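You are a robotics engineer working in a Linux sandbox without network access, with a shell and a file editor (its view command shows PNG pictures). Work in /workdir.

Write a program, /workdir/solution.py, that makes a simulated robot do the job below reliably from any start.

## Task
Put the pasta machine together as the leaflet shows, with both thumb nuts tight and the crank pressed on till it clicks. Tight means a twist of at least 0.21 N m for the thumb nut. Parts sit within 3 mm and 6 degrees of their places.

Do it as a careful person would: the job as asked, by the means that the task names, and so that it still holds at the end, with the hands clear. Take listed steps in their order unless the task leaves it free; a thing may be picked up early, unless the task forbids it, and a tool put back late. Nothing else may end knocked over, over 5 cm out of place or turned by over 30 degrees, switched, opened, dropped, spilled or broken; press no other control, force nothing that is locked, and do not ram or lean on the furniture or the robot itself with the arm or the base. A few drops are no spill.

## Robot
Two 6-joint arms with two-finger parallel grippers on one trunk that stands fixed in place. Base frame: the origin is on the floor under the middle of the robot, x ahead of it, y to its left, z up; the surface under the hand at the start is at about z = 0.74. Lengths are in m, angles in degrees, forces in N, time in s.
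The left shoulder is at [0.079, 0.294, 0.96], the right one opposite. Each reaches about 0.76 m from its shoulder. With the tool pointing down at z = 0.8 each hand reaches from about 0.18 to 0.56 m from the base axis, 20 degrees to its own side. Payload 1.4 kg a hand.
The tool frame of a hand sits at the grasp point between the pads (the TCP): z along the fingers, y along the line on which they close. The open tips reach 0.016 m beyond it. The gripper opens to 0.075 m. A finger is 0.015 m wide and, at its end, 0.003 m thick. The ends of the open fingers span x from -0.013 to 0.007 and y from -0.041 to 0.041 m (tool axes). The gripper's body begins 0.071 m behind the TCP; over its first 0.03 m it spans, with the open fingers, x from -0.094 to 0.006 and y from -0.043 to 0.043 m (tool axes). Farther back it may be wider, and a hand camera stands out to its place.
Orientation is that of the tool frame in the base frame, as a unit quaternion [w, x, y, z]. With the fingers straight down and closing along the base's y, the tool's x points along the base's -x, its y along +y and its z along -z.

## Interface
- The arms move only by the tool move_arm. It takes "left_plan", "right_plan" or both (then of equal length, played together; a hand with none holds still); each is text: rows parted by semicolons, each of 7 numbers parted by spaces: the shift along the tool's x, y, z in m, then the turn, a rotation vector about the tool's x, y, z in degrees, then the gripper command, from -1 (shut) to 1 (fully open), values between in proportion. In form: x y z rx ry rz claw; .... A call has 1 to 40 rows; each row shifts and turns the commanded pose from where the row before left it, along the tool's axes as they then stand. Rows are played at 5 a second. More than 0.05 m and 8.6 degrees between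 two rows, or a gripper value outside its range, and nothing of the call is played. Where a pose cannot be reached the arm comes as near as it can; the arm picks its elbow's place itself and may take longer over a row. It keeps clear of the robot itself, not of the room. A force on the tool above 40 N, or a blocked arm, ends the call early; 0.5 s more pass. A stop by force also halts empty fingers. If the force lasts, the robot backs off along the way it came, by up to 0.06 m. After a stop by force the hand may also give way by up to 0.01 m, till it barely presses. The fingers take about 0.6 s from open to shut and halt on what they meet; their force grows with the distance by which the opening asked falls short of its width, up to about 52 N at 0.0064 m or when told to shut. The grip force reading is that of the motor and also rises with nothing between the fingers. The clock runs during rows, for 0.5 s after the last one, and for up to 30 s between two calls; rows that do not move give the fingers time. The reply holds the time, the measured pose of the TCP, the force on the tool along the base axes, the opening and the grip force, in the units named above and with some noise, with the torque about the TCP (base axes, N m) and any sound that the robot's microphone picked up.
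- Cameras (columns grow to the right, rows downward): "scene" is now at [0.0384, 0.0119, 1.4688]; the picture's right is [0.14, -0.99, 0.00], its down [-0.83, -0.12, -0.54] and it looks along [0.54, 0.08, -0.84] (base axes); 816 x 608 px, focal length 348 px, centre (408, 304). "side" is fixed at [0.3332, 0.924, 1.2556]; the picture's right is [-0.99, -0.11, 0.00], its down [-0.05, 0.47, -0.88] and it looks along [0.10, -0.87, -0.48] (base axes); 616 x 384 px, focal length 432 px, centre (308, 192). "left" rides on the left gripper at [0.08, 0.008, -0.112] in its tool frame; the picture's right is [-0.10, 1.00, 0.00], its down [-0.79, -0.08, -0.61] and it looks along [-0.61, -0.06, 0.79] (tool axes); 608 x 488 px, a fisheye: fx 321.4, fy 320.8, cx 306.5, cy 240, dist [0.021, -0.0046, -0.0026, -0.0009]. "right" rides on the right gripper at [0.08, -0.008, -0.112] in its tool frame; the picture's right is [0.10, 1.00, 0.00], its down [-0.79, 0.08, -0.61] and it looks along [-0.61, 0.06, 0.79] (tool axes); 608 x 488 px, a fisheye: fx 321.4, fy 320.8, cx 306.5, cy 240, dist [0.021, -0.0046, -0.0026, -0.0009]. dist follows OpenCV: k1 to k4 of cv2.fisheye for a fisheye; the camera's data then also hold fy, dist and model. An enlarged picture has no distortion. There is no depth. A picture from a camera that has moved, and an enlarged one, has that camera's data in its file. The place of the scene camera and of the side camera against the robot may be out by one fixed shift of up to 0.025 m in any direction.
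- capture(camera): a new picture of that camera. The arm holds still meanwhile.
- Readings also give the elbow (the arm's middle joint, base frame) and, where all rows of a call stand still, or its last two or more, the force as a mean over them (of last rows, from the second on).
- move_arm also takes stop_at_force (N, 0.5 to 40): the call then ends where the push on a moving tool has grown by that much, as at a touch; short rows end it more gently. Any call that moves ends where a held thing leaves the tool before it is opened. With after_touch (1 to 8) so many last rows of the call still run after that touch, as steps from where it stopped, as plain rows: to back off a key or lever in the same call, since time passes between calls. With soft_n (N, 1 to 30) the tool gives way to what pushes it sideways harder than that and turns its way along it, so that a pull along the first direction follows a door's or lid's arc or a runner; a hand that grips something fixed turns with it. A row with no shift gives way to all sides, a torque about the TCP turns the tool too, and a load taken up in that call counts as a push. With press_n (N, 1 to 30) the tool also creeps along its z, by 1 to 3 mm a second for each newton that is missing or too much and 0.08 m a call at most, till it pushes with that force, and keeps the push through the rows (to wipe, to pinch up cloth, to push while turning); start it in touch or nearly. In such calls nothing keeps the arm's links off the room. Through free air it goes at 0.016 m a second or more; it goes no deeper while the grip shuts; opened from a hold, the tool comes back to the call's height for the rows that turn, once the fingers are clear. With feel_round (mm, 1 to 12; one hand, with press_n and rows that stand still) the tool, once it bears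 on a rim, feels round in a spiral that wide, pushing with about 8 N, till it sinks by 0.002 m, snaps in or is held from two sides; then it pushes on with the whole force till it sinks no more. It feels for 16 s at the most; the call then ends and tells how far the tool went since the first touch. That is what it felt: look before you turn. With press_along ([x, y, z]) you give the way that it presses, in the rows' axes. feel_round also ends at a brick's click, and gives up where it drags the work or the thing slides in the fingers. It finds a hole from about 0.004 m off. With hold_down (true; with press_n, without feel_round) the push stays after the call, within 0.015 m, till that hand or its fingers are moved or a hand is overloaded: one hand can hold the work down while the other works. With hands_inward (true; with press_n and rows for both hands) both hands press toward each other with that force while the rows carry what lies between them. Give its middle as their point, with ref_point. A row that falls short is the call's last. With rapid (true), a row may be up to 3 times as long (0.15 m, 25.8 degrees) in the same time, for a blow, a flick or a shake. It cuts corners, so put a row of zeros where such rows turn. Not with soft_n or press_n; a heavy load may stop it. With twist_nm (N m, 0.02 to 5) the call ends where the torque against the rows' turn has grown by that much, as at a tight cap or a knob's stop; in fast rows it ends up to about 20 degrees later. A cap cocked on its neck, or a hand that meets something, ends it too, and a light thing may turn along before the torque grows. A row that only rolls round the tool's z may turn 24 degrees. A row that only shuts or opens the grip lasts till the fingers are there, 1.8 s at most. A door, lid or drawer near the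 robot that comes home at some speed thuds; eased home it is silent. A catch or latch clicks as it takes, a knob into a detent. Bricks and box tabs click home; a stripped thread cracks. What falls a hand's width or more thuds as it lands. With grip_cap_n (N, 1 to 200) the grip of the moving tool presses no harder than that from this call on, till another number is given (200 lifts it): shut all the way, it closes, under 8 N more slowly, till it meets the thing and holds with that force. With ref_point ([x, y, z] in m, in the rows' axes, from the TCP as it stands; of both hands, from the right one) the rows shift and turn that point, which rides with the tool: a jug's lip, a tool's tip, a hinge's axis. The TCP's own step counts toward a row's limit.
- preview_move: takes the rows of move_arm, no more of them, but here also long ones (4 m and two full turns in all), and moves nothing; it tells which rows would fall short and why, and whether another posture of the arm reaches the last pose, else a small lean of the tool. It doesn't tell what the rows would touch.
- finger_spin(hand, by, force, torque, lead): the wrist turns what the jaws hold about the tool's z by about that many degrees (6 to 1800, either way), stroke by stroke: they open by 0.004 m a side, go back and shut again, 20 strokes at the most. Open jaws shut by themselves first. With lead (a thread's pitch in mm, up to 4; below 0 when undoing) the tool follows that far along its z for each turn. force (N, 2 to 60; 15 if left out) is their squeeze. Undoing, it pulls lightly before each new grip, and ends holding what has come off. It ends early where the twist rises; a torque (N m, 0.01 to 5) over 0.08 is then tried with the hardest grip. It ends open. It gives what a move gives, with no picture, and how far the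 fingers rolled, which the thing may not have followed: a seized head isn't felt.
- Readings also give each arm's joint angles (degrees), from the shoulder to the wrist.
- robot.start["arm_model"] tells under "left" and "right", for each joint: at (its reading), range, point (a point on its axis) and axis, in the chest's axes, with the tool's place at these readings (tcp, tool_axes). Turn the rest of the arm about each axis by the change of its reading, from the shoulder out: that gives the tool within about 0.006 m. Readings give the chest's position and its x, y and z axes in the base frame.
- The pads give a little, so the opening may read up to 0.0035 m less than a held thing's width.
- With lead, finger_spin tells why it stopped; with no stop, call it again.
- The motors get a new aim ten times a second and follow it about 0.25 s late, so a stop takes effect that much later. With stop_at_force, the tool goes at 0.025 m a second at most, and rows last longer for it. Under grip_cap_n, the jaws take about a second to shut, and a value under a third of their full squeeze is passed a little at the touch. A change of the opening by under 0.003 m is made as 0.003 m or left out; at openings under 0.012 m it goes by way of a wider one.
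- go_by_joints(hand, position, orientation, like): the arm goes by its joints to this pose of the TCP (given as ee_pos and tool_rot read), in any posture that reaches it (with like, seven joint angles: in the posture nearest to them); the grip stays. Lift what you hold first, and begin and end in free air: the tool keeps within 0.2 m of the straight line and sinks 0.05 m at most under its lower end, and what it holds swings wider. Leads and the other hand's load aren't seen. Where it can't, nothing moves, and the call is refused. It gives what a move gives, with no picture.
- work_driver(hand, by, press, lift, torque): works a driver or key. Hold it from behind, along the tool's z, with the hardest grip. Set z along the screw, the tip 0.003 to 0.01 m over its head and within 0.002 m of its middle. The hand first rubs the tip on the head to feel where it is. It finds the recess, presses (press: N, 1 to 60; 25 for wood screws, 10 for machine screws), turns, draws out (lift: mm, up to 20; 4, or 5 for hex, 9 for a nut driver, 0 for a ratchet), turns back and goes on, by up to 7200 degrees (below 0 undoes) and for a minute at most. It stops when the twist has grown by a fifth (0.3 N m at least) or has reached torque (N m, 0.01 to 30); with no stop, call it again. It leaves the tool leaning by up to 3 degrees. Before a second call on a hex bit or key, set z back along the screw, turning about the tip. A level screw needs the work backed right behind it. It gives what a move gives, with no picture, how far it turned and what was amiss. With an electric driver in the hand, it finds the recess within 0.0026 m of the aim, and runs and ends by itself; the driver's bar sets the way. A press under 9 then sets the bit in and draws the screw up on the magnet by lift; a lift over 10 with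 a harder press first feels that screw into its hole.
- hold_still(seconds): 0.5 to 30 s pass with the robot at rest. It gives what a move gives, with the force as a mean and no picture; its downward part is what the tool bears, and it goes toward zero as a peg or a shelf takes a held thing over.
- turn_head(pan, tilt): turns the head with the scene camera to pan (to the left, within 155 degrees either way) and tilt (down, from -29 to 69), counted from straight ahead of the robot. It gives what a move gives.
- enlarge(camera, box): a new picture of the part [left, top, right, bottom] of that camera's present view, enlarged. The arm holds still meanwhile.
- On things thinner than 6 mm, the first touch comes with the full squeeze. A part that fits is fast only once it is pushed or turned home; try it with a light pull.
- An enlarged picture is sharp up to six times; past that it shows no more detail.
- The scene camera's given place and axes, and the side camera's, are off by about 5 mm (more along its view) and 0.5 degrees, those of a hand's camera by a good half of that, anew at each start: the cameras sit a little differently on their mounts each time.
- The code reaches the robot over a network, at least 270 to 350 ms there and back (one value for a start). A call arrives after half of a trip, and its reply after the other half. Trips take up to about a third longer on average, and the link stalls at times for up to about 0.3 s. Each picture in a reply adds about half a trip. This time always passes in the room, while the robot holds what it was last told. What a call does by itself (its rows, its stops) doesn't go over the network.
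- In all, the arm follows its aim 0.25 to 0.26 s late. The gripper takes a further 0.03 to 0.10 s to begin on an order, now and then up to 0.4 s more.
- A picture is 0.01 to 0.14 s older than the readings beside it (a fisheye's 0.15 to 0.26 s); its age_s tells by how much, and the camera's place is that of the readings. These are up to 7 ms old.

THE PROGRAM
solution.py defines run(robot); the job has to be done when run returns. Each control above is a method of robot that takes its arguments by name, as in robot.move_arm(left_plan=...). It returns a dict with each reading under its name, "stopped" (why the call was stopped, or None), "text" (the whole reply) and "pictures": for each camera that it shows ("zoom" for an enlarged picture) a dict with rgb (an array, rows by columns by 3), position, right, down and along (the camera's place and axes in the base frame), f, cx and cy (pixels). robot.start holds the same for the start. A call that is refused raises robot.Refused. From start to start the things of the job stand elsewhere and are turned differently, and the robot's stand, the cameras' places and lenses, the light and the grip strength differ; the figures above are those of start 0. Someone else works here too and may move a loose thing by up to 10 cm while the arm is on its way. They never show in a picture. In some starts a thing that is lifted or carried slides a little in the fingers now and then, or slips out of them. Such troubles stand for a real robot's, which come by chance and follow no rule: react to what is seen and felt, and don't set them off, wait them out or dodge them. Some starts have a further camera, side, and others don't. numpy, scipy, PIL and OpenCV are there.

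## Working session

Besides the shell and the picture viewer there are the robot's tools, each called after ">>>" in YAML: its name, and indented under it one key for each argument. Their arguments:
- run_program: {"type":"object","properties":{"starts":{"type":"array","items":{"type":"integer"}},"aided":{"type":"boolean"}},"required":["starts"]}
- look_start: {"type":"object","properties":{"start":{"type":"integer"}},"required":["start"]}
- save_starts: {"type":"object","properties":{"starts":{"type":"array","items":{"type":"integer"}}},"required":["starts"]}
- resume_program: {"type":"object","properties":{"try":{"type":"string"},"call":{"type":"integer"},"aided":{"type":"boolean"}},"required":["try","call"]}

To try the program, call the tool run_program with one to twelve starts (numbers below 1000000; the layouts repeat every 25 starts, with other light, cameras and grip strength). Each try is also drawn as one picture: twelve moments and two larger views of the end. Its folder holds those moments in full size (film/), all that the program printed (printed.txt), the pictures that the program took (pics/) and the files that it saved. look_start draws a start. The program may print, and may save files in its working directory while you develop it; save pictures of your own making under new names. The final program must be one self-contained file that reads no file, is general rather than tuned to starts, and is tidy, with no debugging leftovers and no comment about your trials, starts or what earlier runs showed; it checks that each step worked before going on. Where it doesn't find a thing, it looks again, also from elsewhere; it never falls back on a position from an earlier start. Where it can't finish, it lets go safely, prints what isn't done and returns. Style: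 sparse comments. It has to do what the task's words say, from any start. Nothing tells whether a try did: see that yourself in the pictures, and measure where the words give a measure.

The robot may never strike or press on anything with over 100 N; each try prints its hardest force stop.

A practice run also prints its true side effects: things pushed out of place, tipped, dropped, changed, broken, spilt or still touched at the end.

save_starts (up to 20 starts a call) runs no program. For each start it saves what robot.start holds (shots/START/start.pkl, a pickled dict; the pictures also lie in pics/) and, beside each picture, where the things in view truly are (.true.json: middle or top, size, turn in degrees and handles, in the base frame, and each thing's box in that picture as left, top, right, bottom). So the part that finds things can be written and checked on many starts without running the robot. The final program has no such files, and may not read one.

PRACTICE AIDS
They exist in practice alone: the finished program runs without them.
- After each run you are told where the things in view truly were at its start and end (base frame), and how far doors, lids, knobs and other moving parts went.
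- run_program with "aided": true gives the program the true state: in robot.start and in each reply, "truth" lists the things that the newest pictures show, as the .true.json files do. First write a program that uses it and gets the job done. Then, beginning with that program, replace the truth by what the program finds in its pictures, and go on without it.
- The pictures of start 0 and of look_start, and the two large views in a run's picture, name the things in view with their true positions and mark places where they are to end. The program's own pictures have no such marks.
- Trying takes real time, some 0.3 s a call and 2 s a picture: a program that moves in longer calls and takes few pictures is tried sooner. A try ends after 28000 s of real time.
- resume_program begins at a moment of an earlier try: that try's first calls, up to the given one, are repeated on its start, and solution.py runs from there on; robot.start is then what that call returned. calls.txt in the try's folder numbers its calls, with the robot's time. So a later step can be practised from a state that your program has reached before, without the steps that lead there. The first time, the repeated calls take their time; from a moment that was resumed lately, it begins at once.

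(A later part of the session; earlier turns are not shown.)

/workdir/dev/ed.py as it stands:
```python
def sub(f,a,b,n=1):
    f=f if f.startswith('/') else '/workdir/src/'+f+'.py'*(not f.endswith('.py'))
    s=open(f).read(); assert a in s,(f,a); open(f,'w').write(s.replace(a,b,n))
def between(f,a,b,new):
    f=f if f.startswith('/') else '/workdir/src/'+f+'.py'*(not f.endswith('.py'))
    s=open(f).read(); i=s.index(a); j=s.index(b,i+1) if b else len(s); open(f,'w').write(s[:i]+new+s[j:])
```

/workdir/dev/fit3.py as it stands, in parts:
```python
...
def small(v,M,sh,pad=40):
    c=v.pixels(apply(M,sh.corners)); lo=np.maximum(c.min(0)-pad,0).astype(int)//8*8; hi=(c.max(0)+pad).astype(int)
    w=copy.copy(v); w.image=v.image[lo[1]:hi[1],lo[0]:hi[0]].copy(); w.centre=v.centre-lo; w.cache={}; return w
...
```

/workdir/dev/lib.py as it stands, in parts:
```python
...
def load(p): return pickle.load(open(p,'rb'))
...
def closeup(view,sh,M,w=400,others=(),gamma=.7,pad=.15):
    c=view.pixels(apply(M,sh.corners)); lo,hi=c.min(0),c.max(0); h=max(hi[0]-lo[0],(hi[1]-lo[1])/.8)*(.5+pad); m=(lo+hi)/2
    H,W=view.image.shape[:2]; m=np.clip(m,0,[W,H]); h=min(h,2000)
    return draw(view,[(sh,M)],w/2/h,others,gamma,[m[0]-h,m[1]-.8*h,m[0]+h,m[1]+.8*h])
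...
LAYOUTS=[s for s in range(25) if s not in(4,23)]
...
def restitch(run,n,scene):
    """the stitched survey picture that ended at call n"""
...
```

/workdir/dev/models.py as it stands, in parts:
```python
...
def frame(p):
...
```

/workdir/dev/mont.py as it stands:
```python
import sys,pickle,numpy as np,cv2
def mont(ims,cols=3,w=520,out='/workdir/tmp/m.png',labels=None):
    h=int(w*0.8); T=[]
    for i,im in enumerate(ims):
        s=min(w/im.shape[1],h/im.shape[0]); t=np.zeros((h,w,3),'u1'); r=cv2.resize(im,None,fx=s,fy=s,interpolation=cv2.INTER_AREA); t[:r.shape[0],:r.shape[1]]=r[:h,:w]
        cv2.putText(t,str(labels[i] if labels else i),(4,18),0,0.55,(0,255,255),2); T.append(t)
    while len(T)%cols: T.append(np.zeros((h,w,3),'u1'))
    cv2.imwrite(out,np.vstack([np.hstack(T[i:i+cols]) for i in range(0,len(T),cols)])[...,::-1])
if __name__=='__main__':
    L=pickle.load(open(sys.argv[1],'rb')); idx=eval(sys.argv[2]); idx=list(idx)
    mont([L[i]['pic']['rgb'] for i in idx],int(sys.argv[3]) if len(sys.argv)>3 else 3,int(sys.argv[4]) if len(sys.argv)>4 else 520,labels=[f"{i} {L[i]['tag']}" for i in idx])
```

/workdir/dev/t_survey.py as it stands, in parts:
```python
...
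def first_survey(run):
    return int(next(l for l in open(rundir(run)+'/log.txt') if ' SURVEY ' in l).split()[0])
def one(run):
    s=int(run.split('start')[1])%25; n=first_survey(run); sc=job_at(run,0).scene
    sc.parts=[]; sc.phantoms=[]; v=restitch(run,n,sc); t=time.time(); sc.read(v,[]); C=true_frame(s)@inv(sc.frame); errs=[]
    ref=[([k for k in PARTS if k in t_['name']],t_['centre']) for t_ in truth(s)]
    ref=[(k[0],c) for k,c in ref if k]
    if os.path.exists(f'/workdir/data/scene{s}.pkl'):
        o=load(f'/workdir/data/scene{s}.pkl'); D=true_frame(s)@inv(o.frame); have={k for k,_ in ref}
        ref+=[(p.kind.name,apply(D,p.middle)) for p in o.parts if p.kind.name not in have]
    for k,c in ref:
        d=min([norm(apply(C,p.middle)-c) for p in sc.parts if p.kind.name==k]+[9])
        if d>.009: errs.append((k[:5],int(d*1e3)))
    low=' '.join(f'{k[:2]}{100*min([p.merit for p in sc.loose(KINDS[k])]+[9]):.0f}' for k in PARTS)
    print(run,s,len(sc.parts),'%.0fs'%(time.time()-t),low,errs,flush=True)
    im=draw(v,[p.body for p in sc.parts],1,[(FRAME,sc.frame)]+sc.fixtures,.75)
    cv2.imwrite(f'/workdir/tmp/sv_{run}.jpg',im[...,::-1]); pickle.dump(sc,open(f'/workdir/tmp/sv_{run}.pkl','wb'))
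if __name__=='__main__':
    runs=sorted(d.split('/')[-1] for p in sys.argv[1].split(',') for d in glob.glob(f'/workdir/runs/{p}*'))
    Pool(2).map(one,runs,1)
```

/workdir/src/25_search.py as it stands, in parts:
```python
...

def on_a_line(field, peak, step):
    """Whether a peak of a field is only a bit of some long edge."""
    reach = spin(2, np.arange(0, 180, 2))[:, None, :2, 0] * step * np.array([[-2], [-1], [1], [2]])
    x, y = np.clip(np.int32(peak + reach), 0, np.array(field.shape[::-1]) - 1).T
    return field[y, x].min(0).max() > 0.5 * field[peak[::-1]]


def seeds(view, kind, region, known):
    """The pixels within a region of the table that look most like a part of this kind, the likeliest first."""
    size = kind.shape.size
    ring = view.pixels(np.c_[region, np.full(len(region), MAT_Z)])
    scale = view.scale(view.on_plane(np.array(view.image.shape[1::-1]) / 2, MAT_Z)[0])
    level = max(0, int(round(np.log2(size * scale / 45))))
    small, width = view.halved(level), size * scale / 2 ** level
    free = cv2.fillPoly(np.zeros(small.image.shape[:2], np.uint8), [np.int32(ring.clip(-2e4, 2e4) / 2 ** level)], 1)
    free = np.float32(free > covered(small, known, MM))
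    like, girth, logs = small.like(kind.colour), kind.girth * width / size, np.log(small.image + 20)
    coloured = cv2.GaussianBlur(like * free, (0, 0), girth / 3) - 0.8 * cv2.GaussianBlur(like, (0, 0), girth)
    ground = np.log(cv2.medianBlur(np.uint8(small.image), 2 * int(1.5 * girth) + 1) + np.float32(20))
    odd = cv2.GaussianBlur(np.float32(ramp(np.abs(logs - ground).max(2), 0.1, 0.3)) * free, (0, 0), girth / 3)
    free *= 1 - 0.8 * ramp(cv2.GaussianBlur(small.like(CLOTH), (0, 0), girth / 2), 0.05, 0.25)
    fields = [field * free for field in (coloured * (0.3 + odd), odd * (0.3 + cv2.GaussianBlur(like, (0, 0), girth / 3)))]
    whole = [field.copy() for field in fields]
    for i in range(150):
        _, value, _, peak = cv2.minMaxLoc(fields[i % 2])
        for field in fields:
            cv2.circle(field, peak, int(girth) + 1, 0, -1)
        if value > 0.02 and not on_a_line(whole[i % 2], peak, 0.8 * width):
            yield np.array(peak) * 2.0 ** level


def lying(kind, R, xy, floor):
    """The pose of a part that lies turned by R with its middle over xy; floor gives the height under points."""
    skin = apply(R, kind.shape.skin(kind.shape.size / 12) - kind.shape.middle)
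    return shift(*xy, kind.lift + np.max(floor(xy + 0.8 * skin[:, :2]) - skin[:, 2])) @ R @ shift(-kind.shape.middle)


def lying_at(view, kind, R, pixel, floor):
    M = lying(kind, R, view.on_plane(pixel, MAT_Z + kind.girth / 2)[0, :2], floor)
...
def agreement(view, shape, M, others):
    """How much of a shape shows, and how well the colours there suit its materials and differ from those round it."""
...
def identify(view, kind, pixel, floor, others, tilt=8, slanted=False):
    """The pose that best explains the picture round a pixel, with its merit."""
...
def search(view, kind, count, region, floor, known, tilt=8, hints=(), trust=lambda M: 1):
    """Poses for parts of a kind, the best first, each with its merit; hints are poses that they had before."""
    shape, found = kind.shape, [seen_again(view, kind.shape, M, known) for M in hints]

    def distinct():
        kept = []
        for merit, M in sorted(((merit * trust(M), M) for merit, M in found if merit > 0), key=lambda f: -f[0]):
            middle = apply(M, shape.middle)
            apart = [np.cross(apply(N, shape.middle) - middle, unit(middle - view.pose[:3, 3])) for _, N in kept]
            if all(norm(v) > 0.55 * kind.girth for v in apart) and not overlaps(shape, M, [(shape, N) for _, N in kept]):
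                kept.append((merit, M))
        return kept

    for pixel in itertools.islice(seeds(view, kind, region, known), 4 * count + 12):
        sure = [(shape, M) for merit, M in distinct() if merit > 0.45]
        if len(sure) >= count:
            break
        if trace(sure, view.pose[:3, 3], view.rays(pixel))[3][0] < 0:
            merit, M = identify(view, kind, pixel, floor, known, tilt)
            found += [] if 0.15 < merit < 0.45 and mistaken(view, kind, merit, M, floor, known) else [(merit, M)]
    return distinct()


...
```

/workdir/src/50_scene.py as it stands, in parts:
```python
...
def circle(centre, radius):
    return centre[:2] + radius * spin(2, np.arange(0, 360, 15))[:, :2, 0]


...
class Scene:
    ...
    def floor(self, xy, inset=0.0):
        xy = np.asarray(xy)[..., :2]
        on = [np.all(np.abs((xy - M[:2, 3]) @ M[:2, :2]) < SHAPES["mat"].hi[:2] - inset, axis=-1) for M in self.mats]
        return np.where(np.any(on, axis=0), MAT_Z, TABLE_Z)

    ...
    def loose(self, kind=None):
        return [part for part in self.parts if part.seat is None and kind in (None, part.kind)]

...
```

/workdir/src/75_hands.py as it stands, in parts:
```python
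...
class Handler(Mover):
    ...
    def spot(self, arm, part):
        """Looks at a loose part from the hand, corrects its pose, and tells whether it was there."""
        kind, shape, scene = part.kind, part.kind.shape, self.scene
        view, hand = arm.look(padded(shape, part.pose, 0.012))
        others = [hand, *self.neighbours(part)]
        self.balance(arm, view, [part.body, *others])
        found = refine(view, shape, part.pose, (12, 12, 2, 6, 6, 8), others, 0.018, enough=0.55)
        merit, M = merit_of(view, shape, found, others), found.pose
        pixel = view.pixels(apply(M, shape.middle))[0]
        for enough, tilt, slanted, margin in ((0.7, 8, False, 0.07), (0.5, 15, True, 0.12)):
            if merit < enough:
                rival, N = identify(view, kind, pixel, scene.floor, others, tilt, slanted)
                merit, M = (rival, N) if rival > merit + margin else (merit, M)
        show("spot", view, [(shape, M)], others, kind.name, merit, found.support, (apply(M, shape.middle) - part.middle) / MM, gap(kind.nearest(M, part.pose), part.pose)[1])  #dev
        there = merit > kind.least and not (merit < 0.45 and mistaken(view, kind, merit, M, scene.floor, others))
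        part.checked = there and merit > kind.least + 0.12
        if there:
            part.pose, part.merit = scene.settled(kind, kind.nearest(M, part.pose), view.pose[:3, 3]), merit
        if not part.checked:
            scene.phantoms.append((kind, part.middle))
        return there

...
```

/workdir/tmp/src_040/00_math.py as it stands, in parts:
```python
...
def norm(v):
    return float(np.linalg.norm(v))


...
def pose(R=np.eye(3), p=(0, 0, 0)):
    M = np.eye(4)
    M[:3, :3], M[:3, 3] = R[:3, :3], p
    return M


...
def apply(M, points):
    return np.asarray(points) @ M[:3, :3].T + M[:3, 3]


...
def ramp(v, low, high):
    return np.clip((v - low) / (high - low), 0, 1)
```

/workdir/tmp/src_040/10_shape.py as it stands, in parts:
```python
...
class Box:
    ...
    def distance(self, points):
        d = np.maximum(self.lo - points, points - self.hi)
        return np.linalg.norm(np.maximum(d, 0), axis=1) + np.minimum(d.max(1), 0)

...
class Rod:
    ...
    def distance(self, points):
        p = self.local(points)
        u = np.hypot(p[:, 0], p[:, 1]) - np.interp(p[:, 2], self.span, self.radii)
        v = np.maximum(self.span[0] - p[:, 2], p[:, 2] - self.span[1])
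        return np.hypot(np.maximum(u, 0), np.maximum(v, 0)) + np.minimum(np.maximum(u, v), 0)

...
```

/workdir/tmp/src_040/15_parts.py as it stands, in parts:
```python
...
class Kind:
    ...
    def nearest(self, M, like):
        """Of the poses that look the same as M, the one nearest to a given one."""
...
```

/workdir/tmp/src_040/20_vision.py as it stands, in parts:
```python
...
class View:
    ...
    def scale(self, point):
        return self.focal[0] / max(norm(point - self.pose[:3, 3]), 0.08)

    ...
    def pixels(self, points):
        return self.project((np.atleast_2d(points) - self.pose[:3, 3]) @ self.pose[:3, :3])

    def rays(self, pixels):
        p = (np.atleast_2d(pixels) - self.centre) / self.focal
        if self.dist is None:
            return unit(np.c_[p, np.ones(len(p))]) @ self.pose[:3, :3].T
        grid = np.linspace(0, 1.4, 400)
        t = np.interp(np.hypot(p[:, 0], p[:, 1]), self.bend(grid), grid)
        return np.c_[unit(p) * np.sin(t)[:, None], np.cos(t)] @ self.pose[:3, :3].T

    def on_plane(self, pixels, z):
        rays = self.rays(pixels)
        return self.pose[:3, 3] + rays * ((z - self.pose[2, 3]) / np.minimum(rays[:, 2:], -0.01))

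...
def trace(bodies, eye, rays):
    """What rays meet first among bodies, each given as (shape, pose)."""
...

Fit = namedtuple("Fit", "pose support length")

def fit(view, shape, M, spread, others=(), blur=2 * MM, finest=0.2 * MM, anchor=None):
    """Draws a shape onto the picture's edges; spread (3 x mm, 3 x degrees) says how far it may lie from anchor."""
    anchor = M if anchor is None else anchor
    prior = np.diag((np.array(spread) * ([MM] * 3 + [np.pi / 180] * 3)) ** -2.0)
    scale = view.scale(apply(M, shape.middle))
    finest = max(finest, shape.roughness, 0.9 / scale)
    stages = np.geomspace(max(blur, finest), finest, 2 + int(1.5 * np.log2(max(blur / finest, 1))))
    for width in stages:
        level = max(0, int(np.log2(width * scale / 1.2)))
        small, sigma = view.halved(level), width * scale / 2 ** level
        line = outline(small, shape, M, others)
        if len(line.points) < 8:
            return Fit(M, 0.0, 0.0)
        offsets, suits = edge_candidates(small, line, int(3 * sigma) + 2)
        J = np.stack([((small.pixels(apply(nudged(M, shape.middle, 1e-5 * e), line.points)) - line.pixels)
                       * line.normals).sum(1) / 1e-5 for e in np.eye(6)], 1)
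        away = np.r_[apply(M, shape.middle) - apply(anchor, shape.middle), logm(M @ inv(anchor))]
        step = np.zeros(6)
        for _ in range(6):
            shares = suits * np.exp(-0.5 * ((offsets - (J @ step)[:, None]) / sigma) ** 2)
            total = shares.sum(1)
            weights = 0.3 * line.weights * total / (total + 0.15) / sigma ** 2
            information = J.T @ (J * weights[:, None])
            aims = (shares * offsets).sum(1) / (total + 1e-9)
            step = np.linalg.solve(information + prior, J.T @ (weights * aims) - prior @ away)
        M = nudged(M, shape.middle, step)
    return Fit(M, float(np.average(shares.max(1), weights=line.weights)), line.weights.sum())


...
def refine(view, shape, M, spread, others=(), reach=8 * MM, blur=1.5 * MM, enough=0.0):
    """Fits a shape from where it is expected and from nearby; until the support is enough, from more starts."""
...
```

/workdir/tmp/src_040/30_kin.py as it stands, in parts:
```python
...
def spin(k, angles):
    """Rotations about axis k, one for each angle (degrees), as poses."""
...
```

```bash
cd /workdir/dev; sed -i '1s/.*/import sys,glob,pickle,json,time,os/' lib.py; timeout 570 python3 t_survey.py 038,039,040
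```

```text
038_start27 2 18 32s gu48 gr22 fe87 ke65 dr41 sm25 bl73 ge24 cr34 nu45 [('groov', 61), ('gear', 52)]
038_start26 1 19 49s gu44 gr42 fe75 ke65 dr45 sm27 bl64 ge31 cr34 nu40 []
038_start28 3 19 28s gu53 gr38 fe86 ke78 dr46 sm34 bl79 ge23 cr41 nu49 [('gear', 51)]
038_start30 5 19 31s gu52 gr43 fe47 ke73 dr47 sm41 bl68 ge26 cr29 nu37 [('gear', 51)]
038_start29 4 19 52s gu34 gr30 fe49 ke73 dr51 sm31 bl77 ge33 cr38 nu35 []
038_start31 6 19 23s gu46 gr47 fe89 ke63 dr49 sm34 bl64 ge20 cr27 nu47 [('gear', 52)]
038_start32 7 19 22s gu49 gr51 fe56 ke71 dr47 sm37 bl58 ge32 cr28 nu53 []
038_start33 8 19 40s gu44 gr42 fe85 ke72 dr51 sm32 bl67 ge38 cr26 nu43 []
039_start35 10 19 41s gu45 gr31 fe87 ke78 dr45 sm28 bl74 ge39 cr26 nu42 [('crank', 208)]
039_start36 11 19 30s gu47 gr49 fe28 ke71 dr39 sm38 bl63 ge28 cr33 nu42 []
039_start37 12 19 34s gu56 gr37 fe87 ke74 dr46 sm33 bl69 ge30 cr29 nu52 [('smoot', 212)]
039_start39 14 19 26s gu55 gr42 fe85 ke46 dr47 sm36 bl63 ge45 cr23 nu43 []
039_start40 15 19 33s gu55 gr36 fe58 ke47 dr37 sm27 bl67 ge42 cr22 nu23 []
039_start42 17 19 27s gu50 gr46 fe62 ke68 dr44 sm28 bl67 ge19 cr31 nu47 [('gear', 53), ('gear', 86)]
039_start45 20 19 40s gu52 gr35 fe77 ke54 dr42 sm27 bl23 ge25 cr42 nu31 []
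039_start47 22 19 41s gu53 gr43 fe24 ke64 dr41 sm33 bl31 ge27 cr33 nu26 []
040_start50 0 18 26s gu61 gr45 fe70 ke38 dr52 sm35 bl50 ge30 cr34 nu50 [('gear', 50)]
040_start51 1 18 24s gu53 gr45 fe900 ke67 dr53 sm37 bl57 ge21 cr35 nu45 [('feed ', 9000)]
040_start55 5 19 34s gu50 gr40 fe86 ke71 dr43 sm24 bl66 ge33 cr33 nu36 []
040_start54 4 19 49s gu34 gr39 fe58 ke73 dr53 sm34 bl71 ge31 cr41 nu40 []
040_start63 13 18 37s gu65 gr49 fe22 ke57 dr46 sm38 bl77 ge18 cr27 nu42 [('block', 79)]
040_start68 18 19 31s gu55 gr40 fe94 ke63 dr46 sm29 bl74 ge31 cr31 nu27 []
040_start71 21 19 18s gu55 gr27 fe82 ke72 dr49 sm33 bl46 ge35 cr46 nu45 []
040_start73 23 19 40s gu71 gr47 fe22 ke76 dr39 sm28 bl31 ge20 cr26 nu21 []
```

```bash
cd /workdir/dev; sed -n 2,6p lib.py; rm -f ../tmp/m.png; python3 - <<'E'
import cv2
from mont import mont
ims=[cv2.imread(f'/workdir/tmp/sv_{r}.jpg')[...,::-1] for r in ('038_start27','038_start28','039_start42','040_start50','040_start51','039_start37')]
mont(ims,2,800)
E
```

```text
def note(*a,**k): pass
show=show_survey=mark=track=note
for _f in sorted(glob.glob('/workdir/src/*.py')): exec(compile(open(_f).read(),_f,'exec'))
np.set_printoptions(precision=4, suppress=True, linewidth=170)
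from mont import mont
```

View /workdir/tmp/m.png

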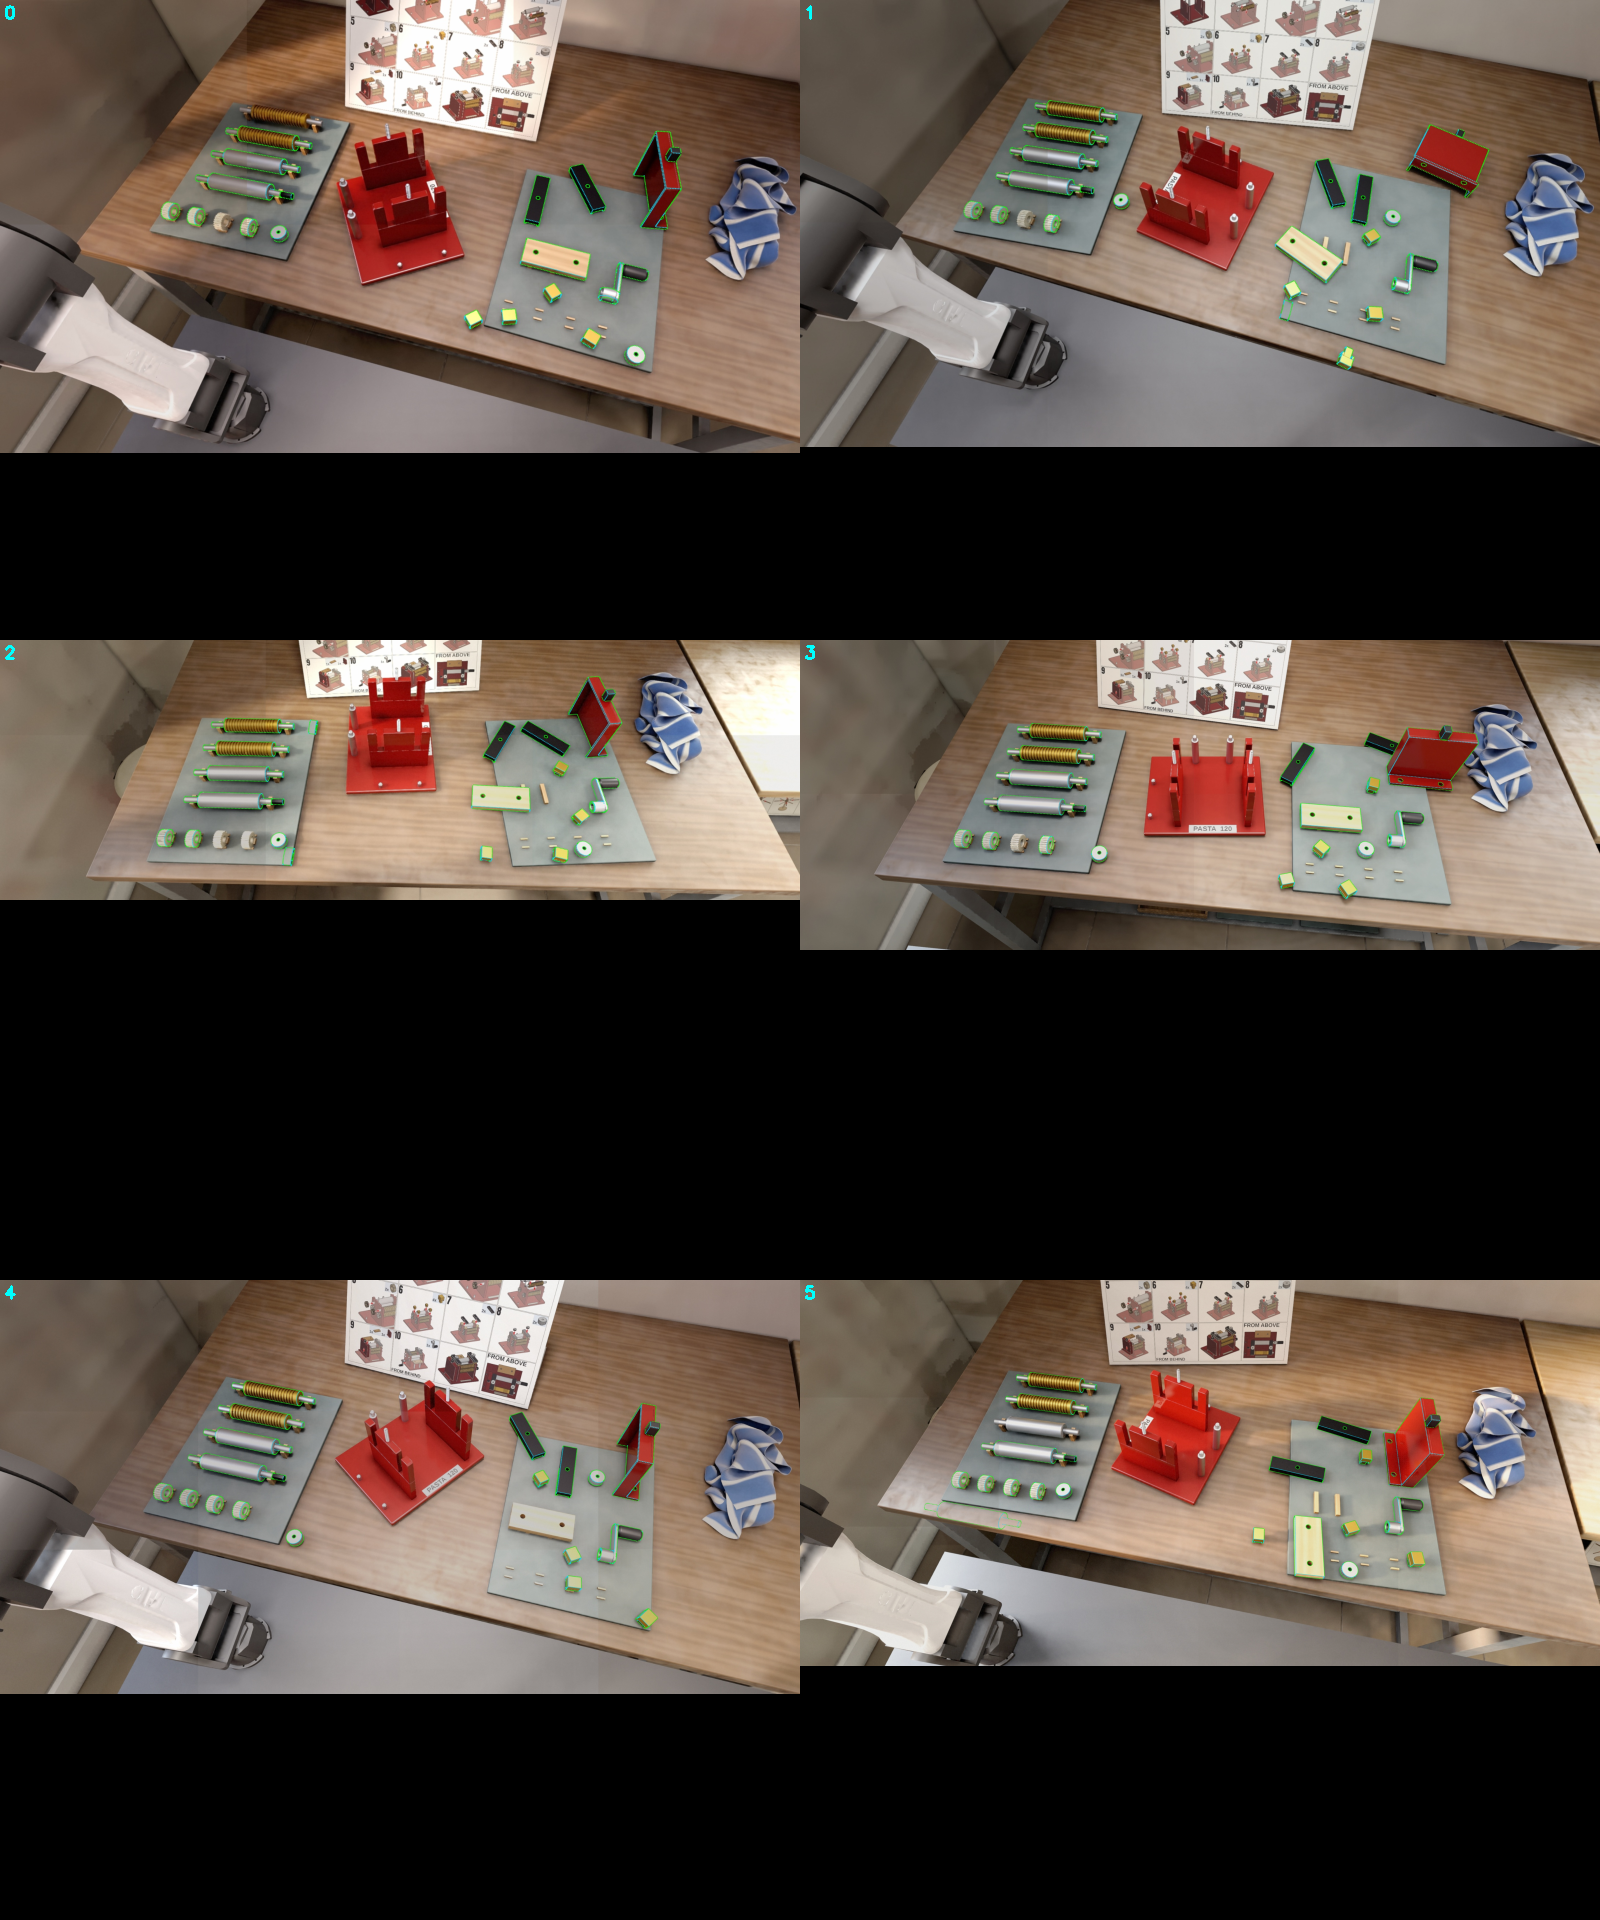

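```bash
cd /workdir/dev; sed -i "s#glob.glob('/workdir/src/\*.py')#glob.glob(os.environ.get('SRC','/workdir/src')+'/*.py')#" lib.py; cat > /tmp/a.py <<'E'
from ed import *
sub('25_search','''    reach = spin(2, np.arange(0, 180, 2))[:, None, :2, 0] * step * np.array([[-2], [-1], [1], [2]])''','''    reach = spin(2, np.arange(180))[:, None, :2, 0] * np.linspace(-2.5, 2.5, 30)[:, None] * size''')
sub('25_search','def on_a_line(field, peak, step):','def on_a_line(field, peak, size):')
sub('25_search','peak, 0.8 * width)','peak, width)')
sub('25_search','.max() > 0.5 * field[peak[::-1]]','.max() > 0.4 * field[peak[::-1]]')
E
../py /tmp/a.py; timeout 570 python3 t_survey.py 038_start27,038_start28,038_start30,039_start35,039_start37,039_start42,040_start51,040_start73; echo OLD; SRC=/workdir/tmp/src_040 timeout 570 python3 t_survey.py 038_start27,039_start35,039_start37,040_start51
```

```text
038_start28 3 19 28s gu53 gr38 fe86 ke78 dr46 sm34 bl79 ge37 cr41 nu49 []
038_start27 2 18 33s gu48 gr22 fe87 ke65 dr41 sm25 bl73 ge31 cr39 nu45 [('groov', 61)]
038_start30 5 19 32s gu52 gr43 fe47 ke73 dr47 sm41 bl68 ge41 cr29 nu37 []
039_start35 10 19 43s gu45 gr31 fe87 ke78 dr45 sm28 bl74 ge39 cr26 nu42 [('crank', 208)]
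039_start37 12 19 37s gu56 gr37 fe87 ke74 dr46 sm33 bl69 ge30 cr29 nu52 [('smoot', 212)]
039_start42 17 19 28s gu50 gr46 fe62 ke68 dr44 sm28 bl67 ge19 cr31 nu47 [('gear', 53), ('gear', 86)]
040_start51 1 18 26s gu53 gr45 fe900 ke67 dr53 sm37 bl57 ge21 cr35 nu45 [('feed ', 9000)]
040_start73 23 19 45s gu71 gr47 fe22 ke76 dr39 sm28 bl31 ge20 cr26 nu21 []
OLD
039_start35 10 19 32s gu49 gr31 fe87 ke78 dr45 sm28 bl74 ge39 cr26 nu42 [('crank', 208)]
038_start27 2 18 34s gu52 gr22 fe87 ke65 dr41 sm37 bl73 ge31 cr39 nu45 [('smoot', 811), ('groov', 61)]
040_start51 1 18 28s gu57 gr45 fe900 ke67 dr53 sm37 bl57 ge21 cr35 nu45 [('feed ', 9000)]
039_start37 12 19 39s gu61 gr37 fe87 ke74 dr46 sm33 bl72 ge30 cr29 nu52 [('smoot', 212)]
```

```bash
cd /workdir/dev; cat > t_miss.py <<'E'
from lib import *
from t_survey import first_survey
ims=[]
for run,name in eval(sys.argv[1]):
    s=int(run.split('start')[1])%25; n=first_survey(run); sc=load(f'/workdir/tmp/sv_{run}.pkl'); v=restitch(run,n,sc); kind=KINDS[name]
    o=load(f'/workdir/data/scene{s}.pkl'); D=sc.frame@inv(o.frame); order=list(PARTS)
    known=[(FRAME,sc.frame),*sc.fixtures]+[p.body for p in sc.parts if order.index(p.kind.name)<order.index(name)]
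    S=list(itertools.islice(seeds(v,kind,sc.region,known),60))
    for p in o.loose(kind):
        M=D@p.pose; mid=apply(M,kind.shape.middle)
        if min([norm(q.middle-mid) for q in sc.loose(kind)]+[9])<0.009: continue
        px=v.pixels(mid)[0]; d=[norm(x-px)/v.scale(mid)/kind.shape.size for x in S]
        f=refine(v,kind.shape,M,(5,5,1,2,2,5),known); m,N=identify(v,kind,px,sc.floor,known)
        print(run,name,'seeds',[(i,round(x,2)) for i,x in enumerate(d) if x<0.45][:5],len(S),'true fit',round(f.support,2),round(agreement(v,kind.shape,f.pose,known),2),'identify',round(m,2),N is not None and gap(kind.nearest(N,M),M))
        print('    from seeds',[round(identify(v,kind,S[i],sc.floor,known)[0],2) for i,x in enumerate(d) if x<0.45][:4], 'rival',[(round(q.merit,2)) for q in sc.loose(kind)])
        ims.append(closeup(v,kind.shape,f.pose,300,known))
mont(ims,6,260)
E
rm -f ../tmp/m.png; python3 t_miss.py "[('038_start27','grooved roller'),('039_start35','crank'),('039_start37','smooth roller'),('039_start42','gear'),('040_start51','feed table')]"; grep -n "def likeness" -A32 ../src/20_vision.py
```

```text
038_start27 grooved roller seeds [(3, np.float64(0.31)), (5, np.float64(0.16)), (7, np.float64(0.21)), (8, np.float64(0.37)), (9, np.float64(0.37))] 60 true fit 0.31 0.65 identify 0.21 (0.06289246980108784, np.float64(0.16372166465333174))
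    from seeds [0.22, 0.22, 0.22, 0.22] rival [0.22]
039_start35 crank seeds [(1, np.float64(0.32)), (5, np.float64(0.28)), (9, np.float64(0.39)), (13, np.float64(0.25)), (29, np.float64(0.05))] 60 true fit 0.37 0.64 identify 0.24 (0.0005936098966556447, np.float64(1.345312295416048))
    from seeds [0.23, 0.24, 0.23, 0.24] rival [0.26]
039_start37 smooth roller seeds [(5, np.float64(0.2)), (6, np.float64(0.19)), (9, np.float64(0.01)), (18, np.float64(0.4)), (20, np.float64(0.38))] 60 true fit 0.36 0.78 identify 0.0 False
    from seeds [0.0, 0.29, 0.0, 0.29] rival [0.33]
039_start42 gear seeds [] 60 true fit 0.56 0.67 identify 0.37 (0.0003014231523389866, np.float64(1.078551264612778))
    from seeds [] rival [np.float64(0.41), np.float64(0.35), np.float64(0.28), np.float64(0.19)]
039_start42 gear seeds [] 60 true fit 0.57 0.61 identify 0.34 (0.0008356409620384927, np.float64(0.5903799624074676))
    from seeds [] rival [np.float64(0.41), np.float64(0.35), np.float64(0.28), np.float64(0.19)]
040_start51 feed table seeds [] 60 true fit 0.92 0.21 identify 0.2 (0.00019474819756111624, np.float64(0.2497230046993835))
    from seeds [] rival []
6:def likeness(colours, material, glare=False):
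7-    """How well colours, taken relative to that of the mats, suit a material."""
8-    red, green, blue = np.moveaxis(np.log(colours + 0.05), -1, 0)
9-    pink, warm = red + blue - 2 * green, red - blue
10-    if material == RED:
11-        return ramp(pink, 0.3, 0.6) * ramp(warm, 0.1, 0.4)
12-    if material == BRASS:
13-        return ramp(-pink, 0.05, 0.3) * ramp(warm, 0.15, 0.4)
14-    if material == BLACK:
15-        return ramp(-green, 0.4, 0.9) * ramp(-warm, -0.6, -0.3)
16-    if material == WOOD:
17-        return ramp(green + glare * warm, 0.15, 0.45) * ramp(warm, 0.15, 0.35) * ramp(-np.abs(pink + 0.08), -0.3, -0.15)
18-    if material == CREAM:
19-        tint = ramp(warm + 0.07 * ramp(green, 0.3, 0.5), -0.02, 0.08) * ramp(-warm, -0.46, -0.36)
20-        return tint * ramp(-np.abs(pink - 0.01), -0.16, -0.08) * ramp(green, -0.5, 0.7)
21-    if material == MAT:
22-        return ramp(green - red, -0.16, -0.06) * ramp(-np.abs(blue - green), -0.25, -0.12) * ramp(-np.abs(green), -0.8, -0.4)
23-    if material == WHITE:
24-        return ramp(green, 0.15, 0.45) * ramp(-np.abs(warm - 0.1), -0.45, -0.25)
25-    if material == CLOTH:
26-        return ramp(-warm, 0.3, 0.5)
27-    return ramp(pink + 0.05 * ramp(green, 0.3, 0.6), 0.02, 0.1) * ramp(-pink, -0.42, -0.34) * ramp(-np.abs(warm - 0.03), -0.35, -0.2)
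28-
29-
30-class View:
31-    """One picture with its lens; pose has the columns right, down, along and position."""
32-
33-    def __init__(self, picture, white=np.ones(3), glare=False):
34-        self.image = cv2.GaussianBlur(picture["rgb"].astype(np.float32), (0, 0), 0.7)
35-        self.focal = np.array([picture["f"], picture.get("fy", picture["f"])])
36-        self.centre = np.array([picture["cx"], picture["cy"]]) - 0.5
37-        self.dist = picture["dist"] if picture.get("model") == "fisheye" else None
38-        u, _, vt = np.linalg.svd(np.c_[picture["right"], picture["down"], picture["along"]])
```

View /workdir/tmp/m.png

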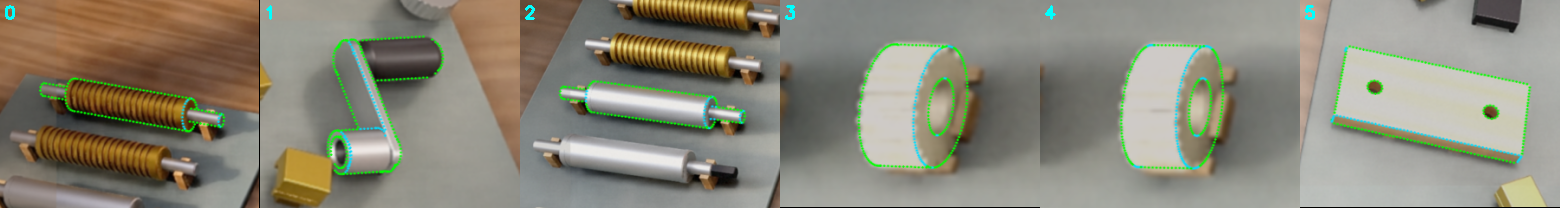

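```bash
cd /workdir/dev; grep -n "SHINY\b" ../src/*.py | cut -c1-140; cat > /tmp/a.py <<'E'
from ed import *
sub('25_search','def seeds(view, kind, region, known):','def seeds(view, kind, region, floor, known):')
sub('25_search','seeds(view, kind, region, known), 4 * count + 12','seeds(view, kind, region, floor, known), 6 * count + 15')
between('25_search','''    whole = [field.copy()''','''def lying(''','''    whole = [field.copy() for field in fields]
    pixels = np.stack(np.meshgrid(*(np.arange(0, n, 4) for n in free.shape[::-1])), -1)
    mats = np.float32(floor(small.on_plane(pixels.reshape(-1, 2), MAT_Z)) > np.full(pixels[..., 0].size, TABLE_Z))
    mats = cv2.resize(mats.reshape(pixels.shape[:2]), free.shape[::-1])
    odd = np.float32(ramp(np.abs(logs - np.median(logs[mats > 0.5], 0)).max(2), 0.08, 0.25)) if mats.max() > 0.5 else mats
    fields.append(cv2.GaussianBlur(odd * free * cv2.erode(mats, np.ones((7, 7))), (0, 0), girth / 2))
    for i in itertools.islice(itertools.cycle(range(3)), 200):
        _, value, _, peak = cv2.minMaxLoc(fields[i])
        lined = i < 2 and on_a_line(whole[i], peak, width)
        for field in fields[:2 if lined else 3]:
            cv2.circle(field, peak, int(girth) + 1, 0, -1)
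        if value > 0.02 and not lined:
            yield np.array(peak) * 2.0 ** level


''')
sub('20_vision','Fit = namedtuple("Fit", "pose support length")','Fit = namedtuple("Fit", "pose support length all_round")')
sub('20_vision','return Fit(M, 0.0, 0.0)','return Fit(M, 0.0, 0.0, 0.0)')
sub('20_vision','''    return Fit(M, float(np.average(shares.max(1), weights=line.weights)), line.weights.sum())''','''    evened = line.weights / ((line.normals @ line.normals.T) ** 8 @ line.weights)
    support, all_round = (float(np.average(shares.max(1), weights=weights)) for weights in (line.weights, evened))
    return Fit(M, support, line.weights.sum(), all_round)''')
E
../py /tmp/a.py; cat > t_cand.py <<'E'
from lib import *
from t_survey import first_survey
from multiprocessing import Pool
cv2.setNumThreads(1)
def one(run):
    s=int(run.split('start')[1])%25; n=first_survey(run); sc=load(f'/workdir/tmp/sv_{run}.pkl'); v=restitch(run,n,sc); out=[]; order=list(PARTS)
    if s in LAYOUTS:
        o=load(f'/workdir/data/scene{s}.pkl'); D=sc.frame@inv(o.frame); real=[(p.kind,D@p.pose) for p in o.parts]
    else: real=[(p.kind,p.pose) for p in sc.parts]
    for name,count in PARTS.items():
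        if name in('guard','keeper'): continue
        kind=KINDS[name]; shape=kind.shape
        known=[(FRAME,sc.frame),*sc.fixtures]+[(k.shape,M) for k,M in real if order.index(k.name)<order.index(name)]
        mids=[apply(M,shape.middle) for k,M in real if k is kind]; got=[]
        for i,px in enumerate(itertools.islice(seeds(v,kind,sc.region,sc.floor,known),6*count+15)):
            if trace(got,v.pose[:3,3],v.rays(px))[3][0]>=0: continue
            m,M=identify(v,kind,px,sc.floor,known)
            if m<=0.1: continue
            f=fit(v,shape,M,(30,30,3,8,8,15),known,blur=shape.size/300,finest=shape.size/300); mid=apply(M,shape.middle)
            d=[norm(mid-x) for x in mids]+[9]; ok=min(d)<0.009
            if ok: got.append((shape,M))
            out.append(dict(run=run,name=name,rank=i,real=int(np.argmin(d)) if ok else -1,d=min(d),merit=m,support=f.support,rnd=f.all_round,agree=agreement(v,shape,f.pose,known),away=min(SHAPES["mat"].distance(apply(inv(N),[mid]))[0] for N in sc.mats),M=M,count=len(mids)))
    pickle.dump(out,open(f'/workdir/tmp/cand_{run}.pkl','wb')); print(run,flush=True,end=' ')
if __name__=='__main__':
    runs=sorted(d.split('/')[-1] for p in sys.argv[1].split(',') for d in glob.glob(f'/workdir/runs/{p}*'))
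    Pool(2).map(one,runs,1)
E
timeout 1500 python3 t_cand.py 038,039,040 2>&1 | tail -5
```

```text
../src/20_vision.py:3:COLOURED, SHINY = (RED, BRASS, BLACK, STEEL), (BRASS, BLACK, STEEL)
../src/20_vision.py:194:        untinted = 0.7 if view.glare and material in SHINY else 0.35
../src/25_search.py:73:    suited = np.mean([max(likeness(colours[material == m], m, view.glare).mean(), (0.7 if view.glare else 0.3) * (m i
Still running in the background as job /tmp/bash_jobs.1000/5dad39431301 (pid 12866).
```

```bash
cd /workdir; sed -n '/def deflection/,$p' src/40_arm.py; grep -n "def takings" -A8 src/*.py | cut -d- -f3- ; sed -n 1,16p src/67_stand.py
```

```text
src/67_stand.py:27:def takings(scene, arms, part):
    return table_options(scene, arms, part.kind, part.pose, part, not part.kind.round)


def standing_costs(scene, arms, seats, poses):
    """How well each pose of the frame suits the seats that are still empty."""
    total, parts = pressing_costs(arms, poses, scene.fixtures).min(0), scene.loose()
    bare = copy.copy(scene)
    bare.frame = None
# ---------------------------------------------------------------- where the frame should stand

def rated_steps():
    """The leaflet's steps, each seat with the ways to hold its part when all parts before it are in."""
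    steps, bodies = leaflet_steps(), [(FRAME, UPRIGHT)]
    for step in steps:
        for seat in step:
            seat.options = seat_options(seat, bodies + [(s.kind.shape, s.pose) for s in step if s is not seat])
        bodies += [(seat.kind.shape, seat.pose) for seat in step]
    return steps


MACHINE = [(FRAME, UPRIGHT), *((seat.kind.shape, seat.pose) for step in leaflet_steps() for seat in step)]
PRESSES = Pokes([(124.3, SLOTS[1], LOW_AXLE)], -32 * X, MACHINE)
BRACES = Pokes([(x, y, 156) for x in PLATES for y in SLOTS], -22 * Z, MACHINE)
NUDGES = {seat.label: Pokes([seat.pose[:3, 3] / MM - 7 * X], 6 * X, MACHINE[:-3], 19 * MM)
```

```bash
cd /workdir; sed -n '/^class Arm/,$p' src/40_arm.py | sed -n '/def joints/,$p'; cat /tmp/bash_jobs.1000/5dad39431301/stdout | tail -2
```

```text
    def joints(self, poses):
        q, margin = self.solve(np.asarray(poses))
        if np.min(margin) < 0.5:
            raise Trouble(f"out of the {self.name} arm's reach")
        return q

    def straight(self, T, step=0.02, start=None):
        """Joint angles along the straight way to a pose."""
        start = self.pose if start is None else start
        distance, degrees = gap(start, T)
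        n = int(max(distance / step, degrees / 7)) + 1
        return self.joints([blend(start, T, (i + 1) / n) for i in range(n)])

    def run(self, path, within=2 * MM, tries=3):
        """Follows a path through free air and corrects the end by the readings."""
        drift = self.sag - np.clip(self.sag, -0.7, 0.7)
        self.sag, self.command = self.sag - drift, self.command - drift
        goal, sag, before = path[-1], self.sag, np.inf
        for _ in range(tries):
            stopped = self.follow(path)
            distance, degrees = gap(self.pose, self.tool_at(goal))
            if stopped or (min(distance, before) > within + 6 * MM and distance > 0.7 * before):
                self.sag = sag
                self.follow([self.q])
                raise Trouble(f"the {self.name} arm was stopped: {stopped or 'something is in its way'}")
            miss, before, path = goal - self.q, distance, [goal]
            self.sag = self.sag + miss * np.where(np.abs(miss) > 0.3, 0.9, 0.7) / max(np.abs(miss).max() / 4, 1)
            if distance < within and degrees < 0.6 + 300 * within:
                return

    def go(self, T, within=2 * MM, step=0.02, tries=3):
        self.run(self.straight(T, step), within, tries)

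    def bear(self, q, force, rows=2):
        """Pushes with the finger tips from a posture."""
        return self.follow([q] * rows, [[(force, TIP)]] * rows)

    def touch(self, T, direction, beyond, step=0.004):
        """Moves to a pose at which something should be met, and aims a little beyond it."""
        return self.follow(self.straight(shift(direction * beyond) @ T, step))

    def set_opening(self, opening):
        self.claw = float(np.clip(2 * opening / FULL_GAP - 1, -1, 1))

    def openings(self):
        """The least and the greatest opening on the way to the one asked for."""
        return sorted([self.opening, self.opening if self.load else (self.claw + 1) / 2 * FULL_GAP])

    def grip(self, opening, newtons=200):
        self.set_opening(opening)
        self.play([self.command], grip_cap_n=newtons)

    def look(self, points=None):
        """A picture from the hand, enlarged round some points, and the hand as it stands in it."""
        box = None
        if points is not None:
            pixels = self.lens.placed(self.camera_at(self.q)).pixels(points)
            size = np.array(self.lens.image.shape[1::-1])
            middle = np.clip((pixels.min(0) + pixels.max(0)) / 2, 70, size - 70)
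            half = np.clip(np.ptp(pixels, axis=0) / 2 + 8, 55, 190)
            box = [*np.maximum(middle - half, 0), *np.minimum(middle + half, size)]
        picture = self.link.picture(self.name, box)
        self.update()
        view = View(picture, 95 * np.median(self.tints, 0), True)
        return view.placed(self.camera_at(self.q)), (hand_shape(self.opening), self.pose)

    def calibrate(self, sights, shape, F):
        """Fits the errors to sights of a shape at pose F: joint angles with its pose as the camera saw it."""
        def residuals(scaled):
            rows = [scaled]
            for q, seen in sights:
                M = self.camera_at(q, scaled * self.SPREAD) @ seen
                rows += [(apply(M, shape.middle) - apply(F, shape.middle)) / (0.8 * MM), logm(M @ inv(F)) / 0.003]
            return np.concatenate(rows)

        best = least_squares(residuals, self.errors / self.SPREAD, loss="soft_l1", f_scale=2.5)
        self.errors = best.x * self.SPREAD
        return best.fun[15:].reshape(-1, 6)
../src/20_vision.py:194:        untinted = 0.7 if view.glare and material in SHINY else 0.35
../src/25_search.py:73:    suited = np.mean([max(likeness(colours[material == m], m, view.glare).mean(), (0.7 if view.glare else 0.3) * (m i
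```

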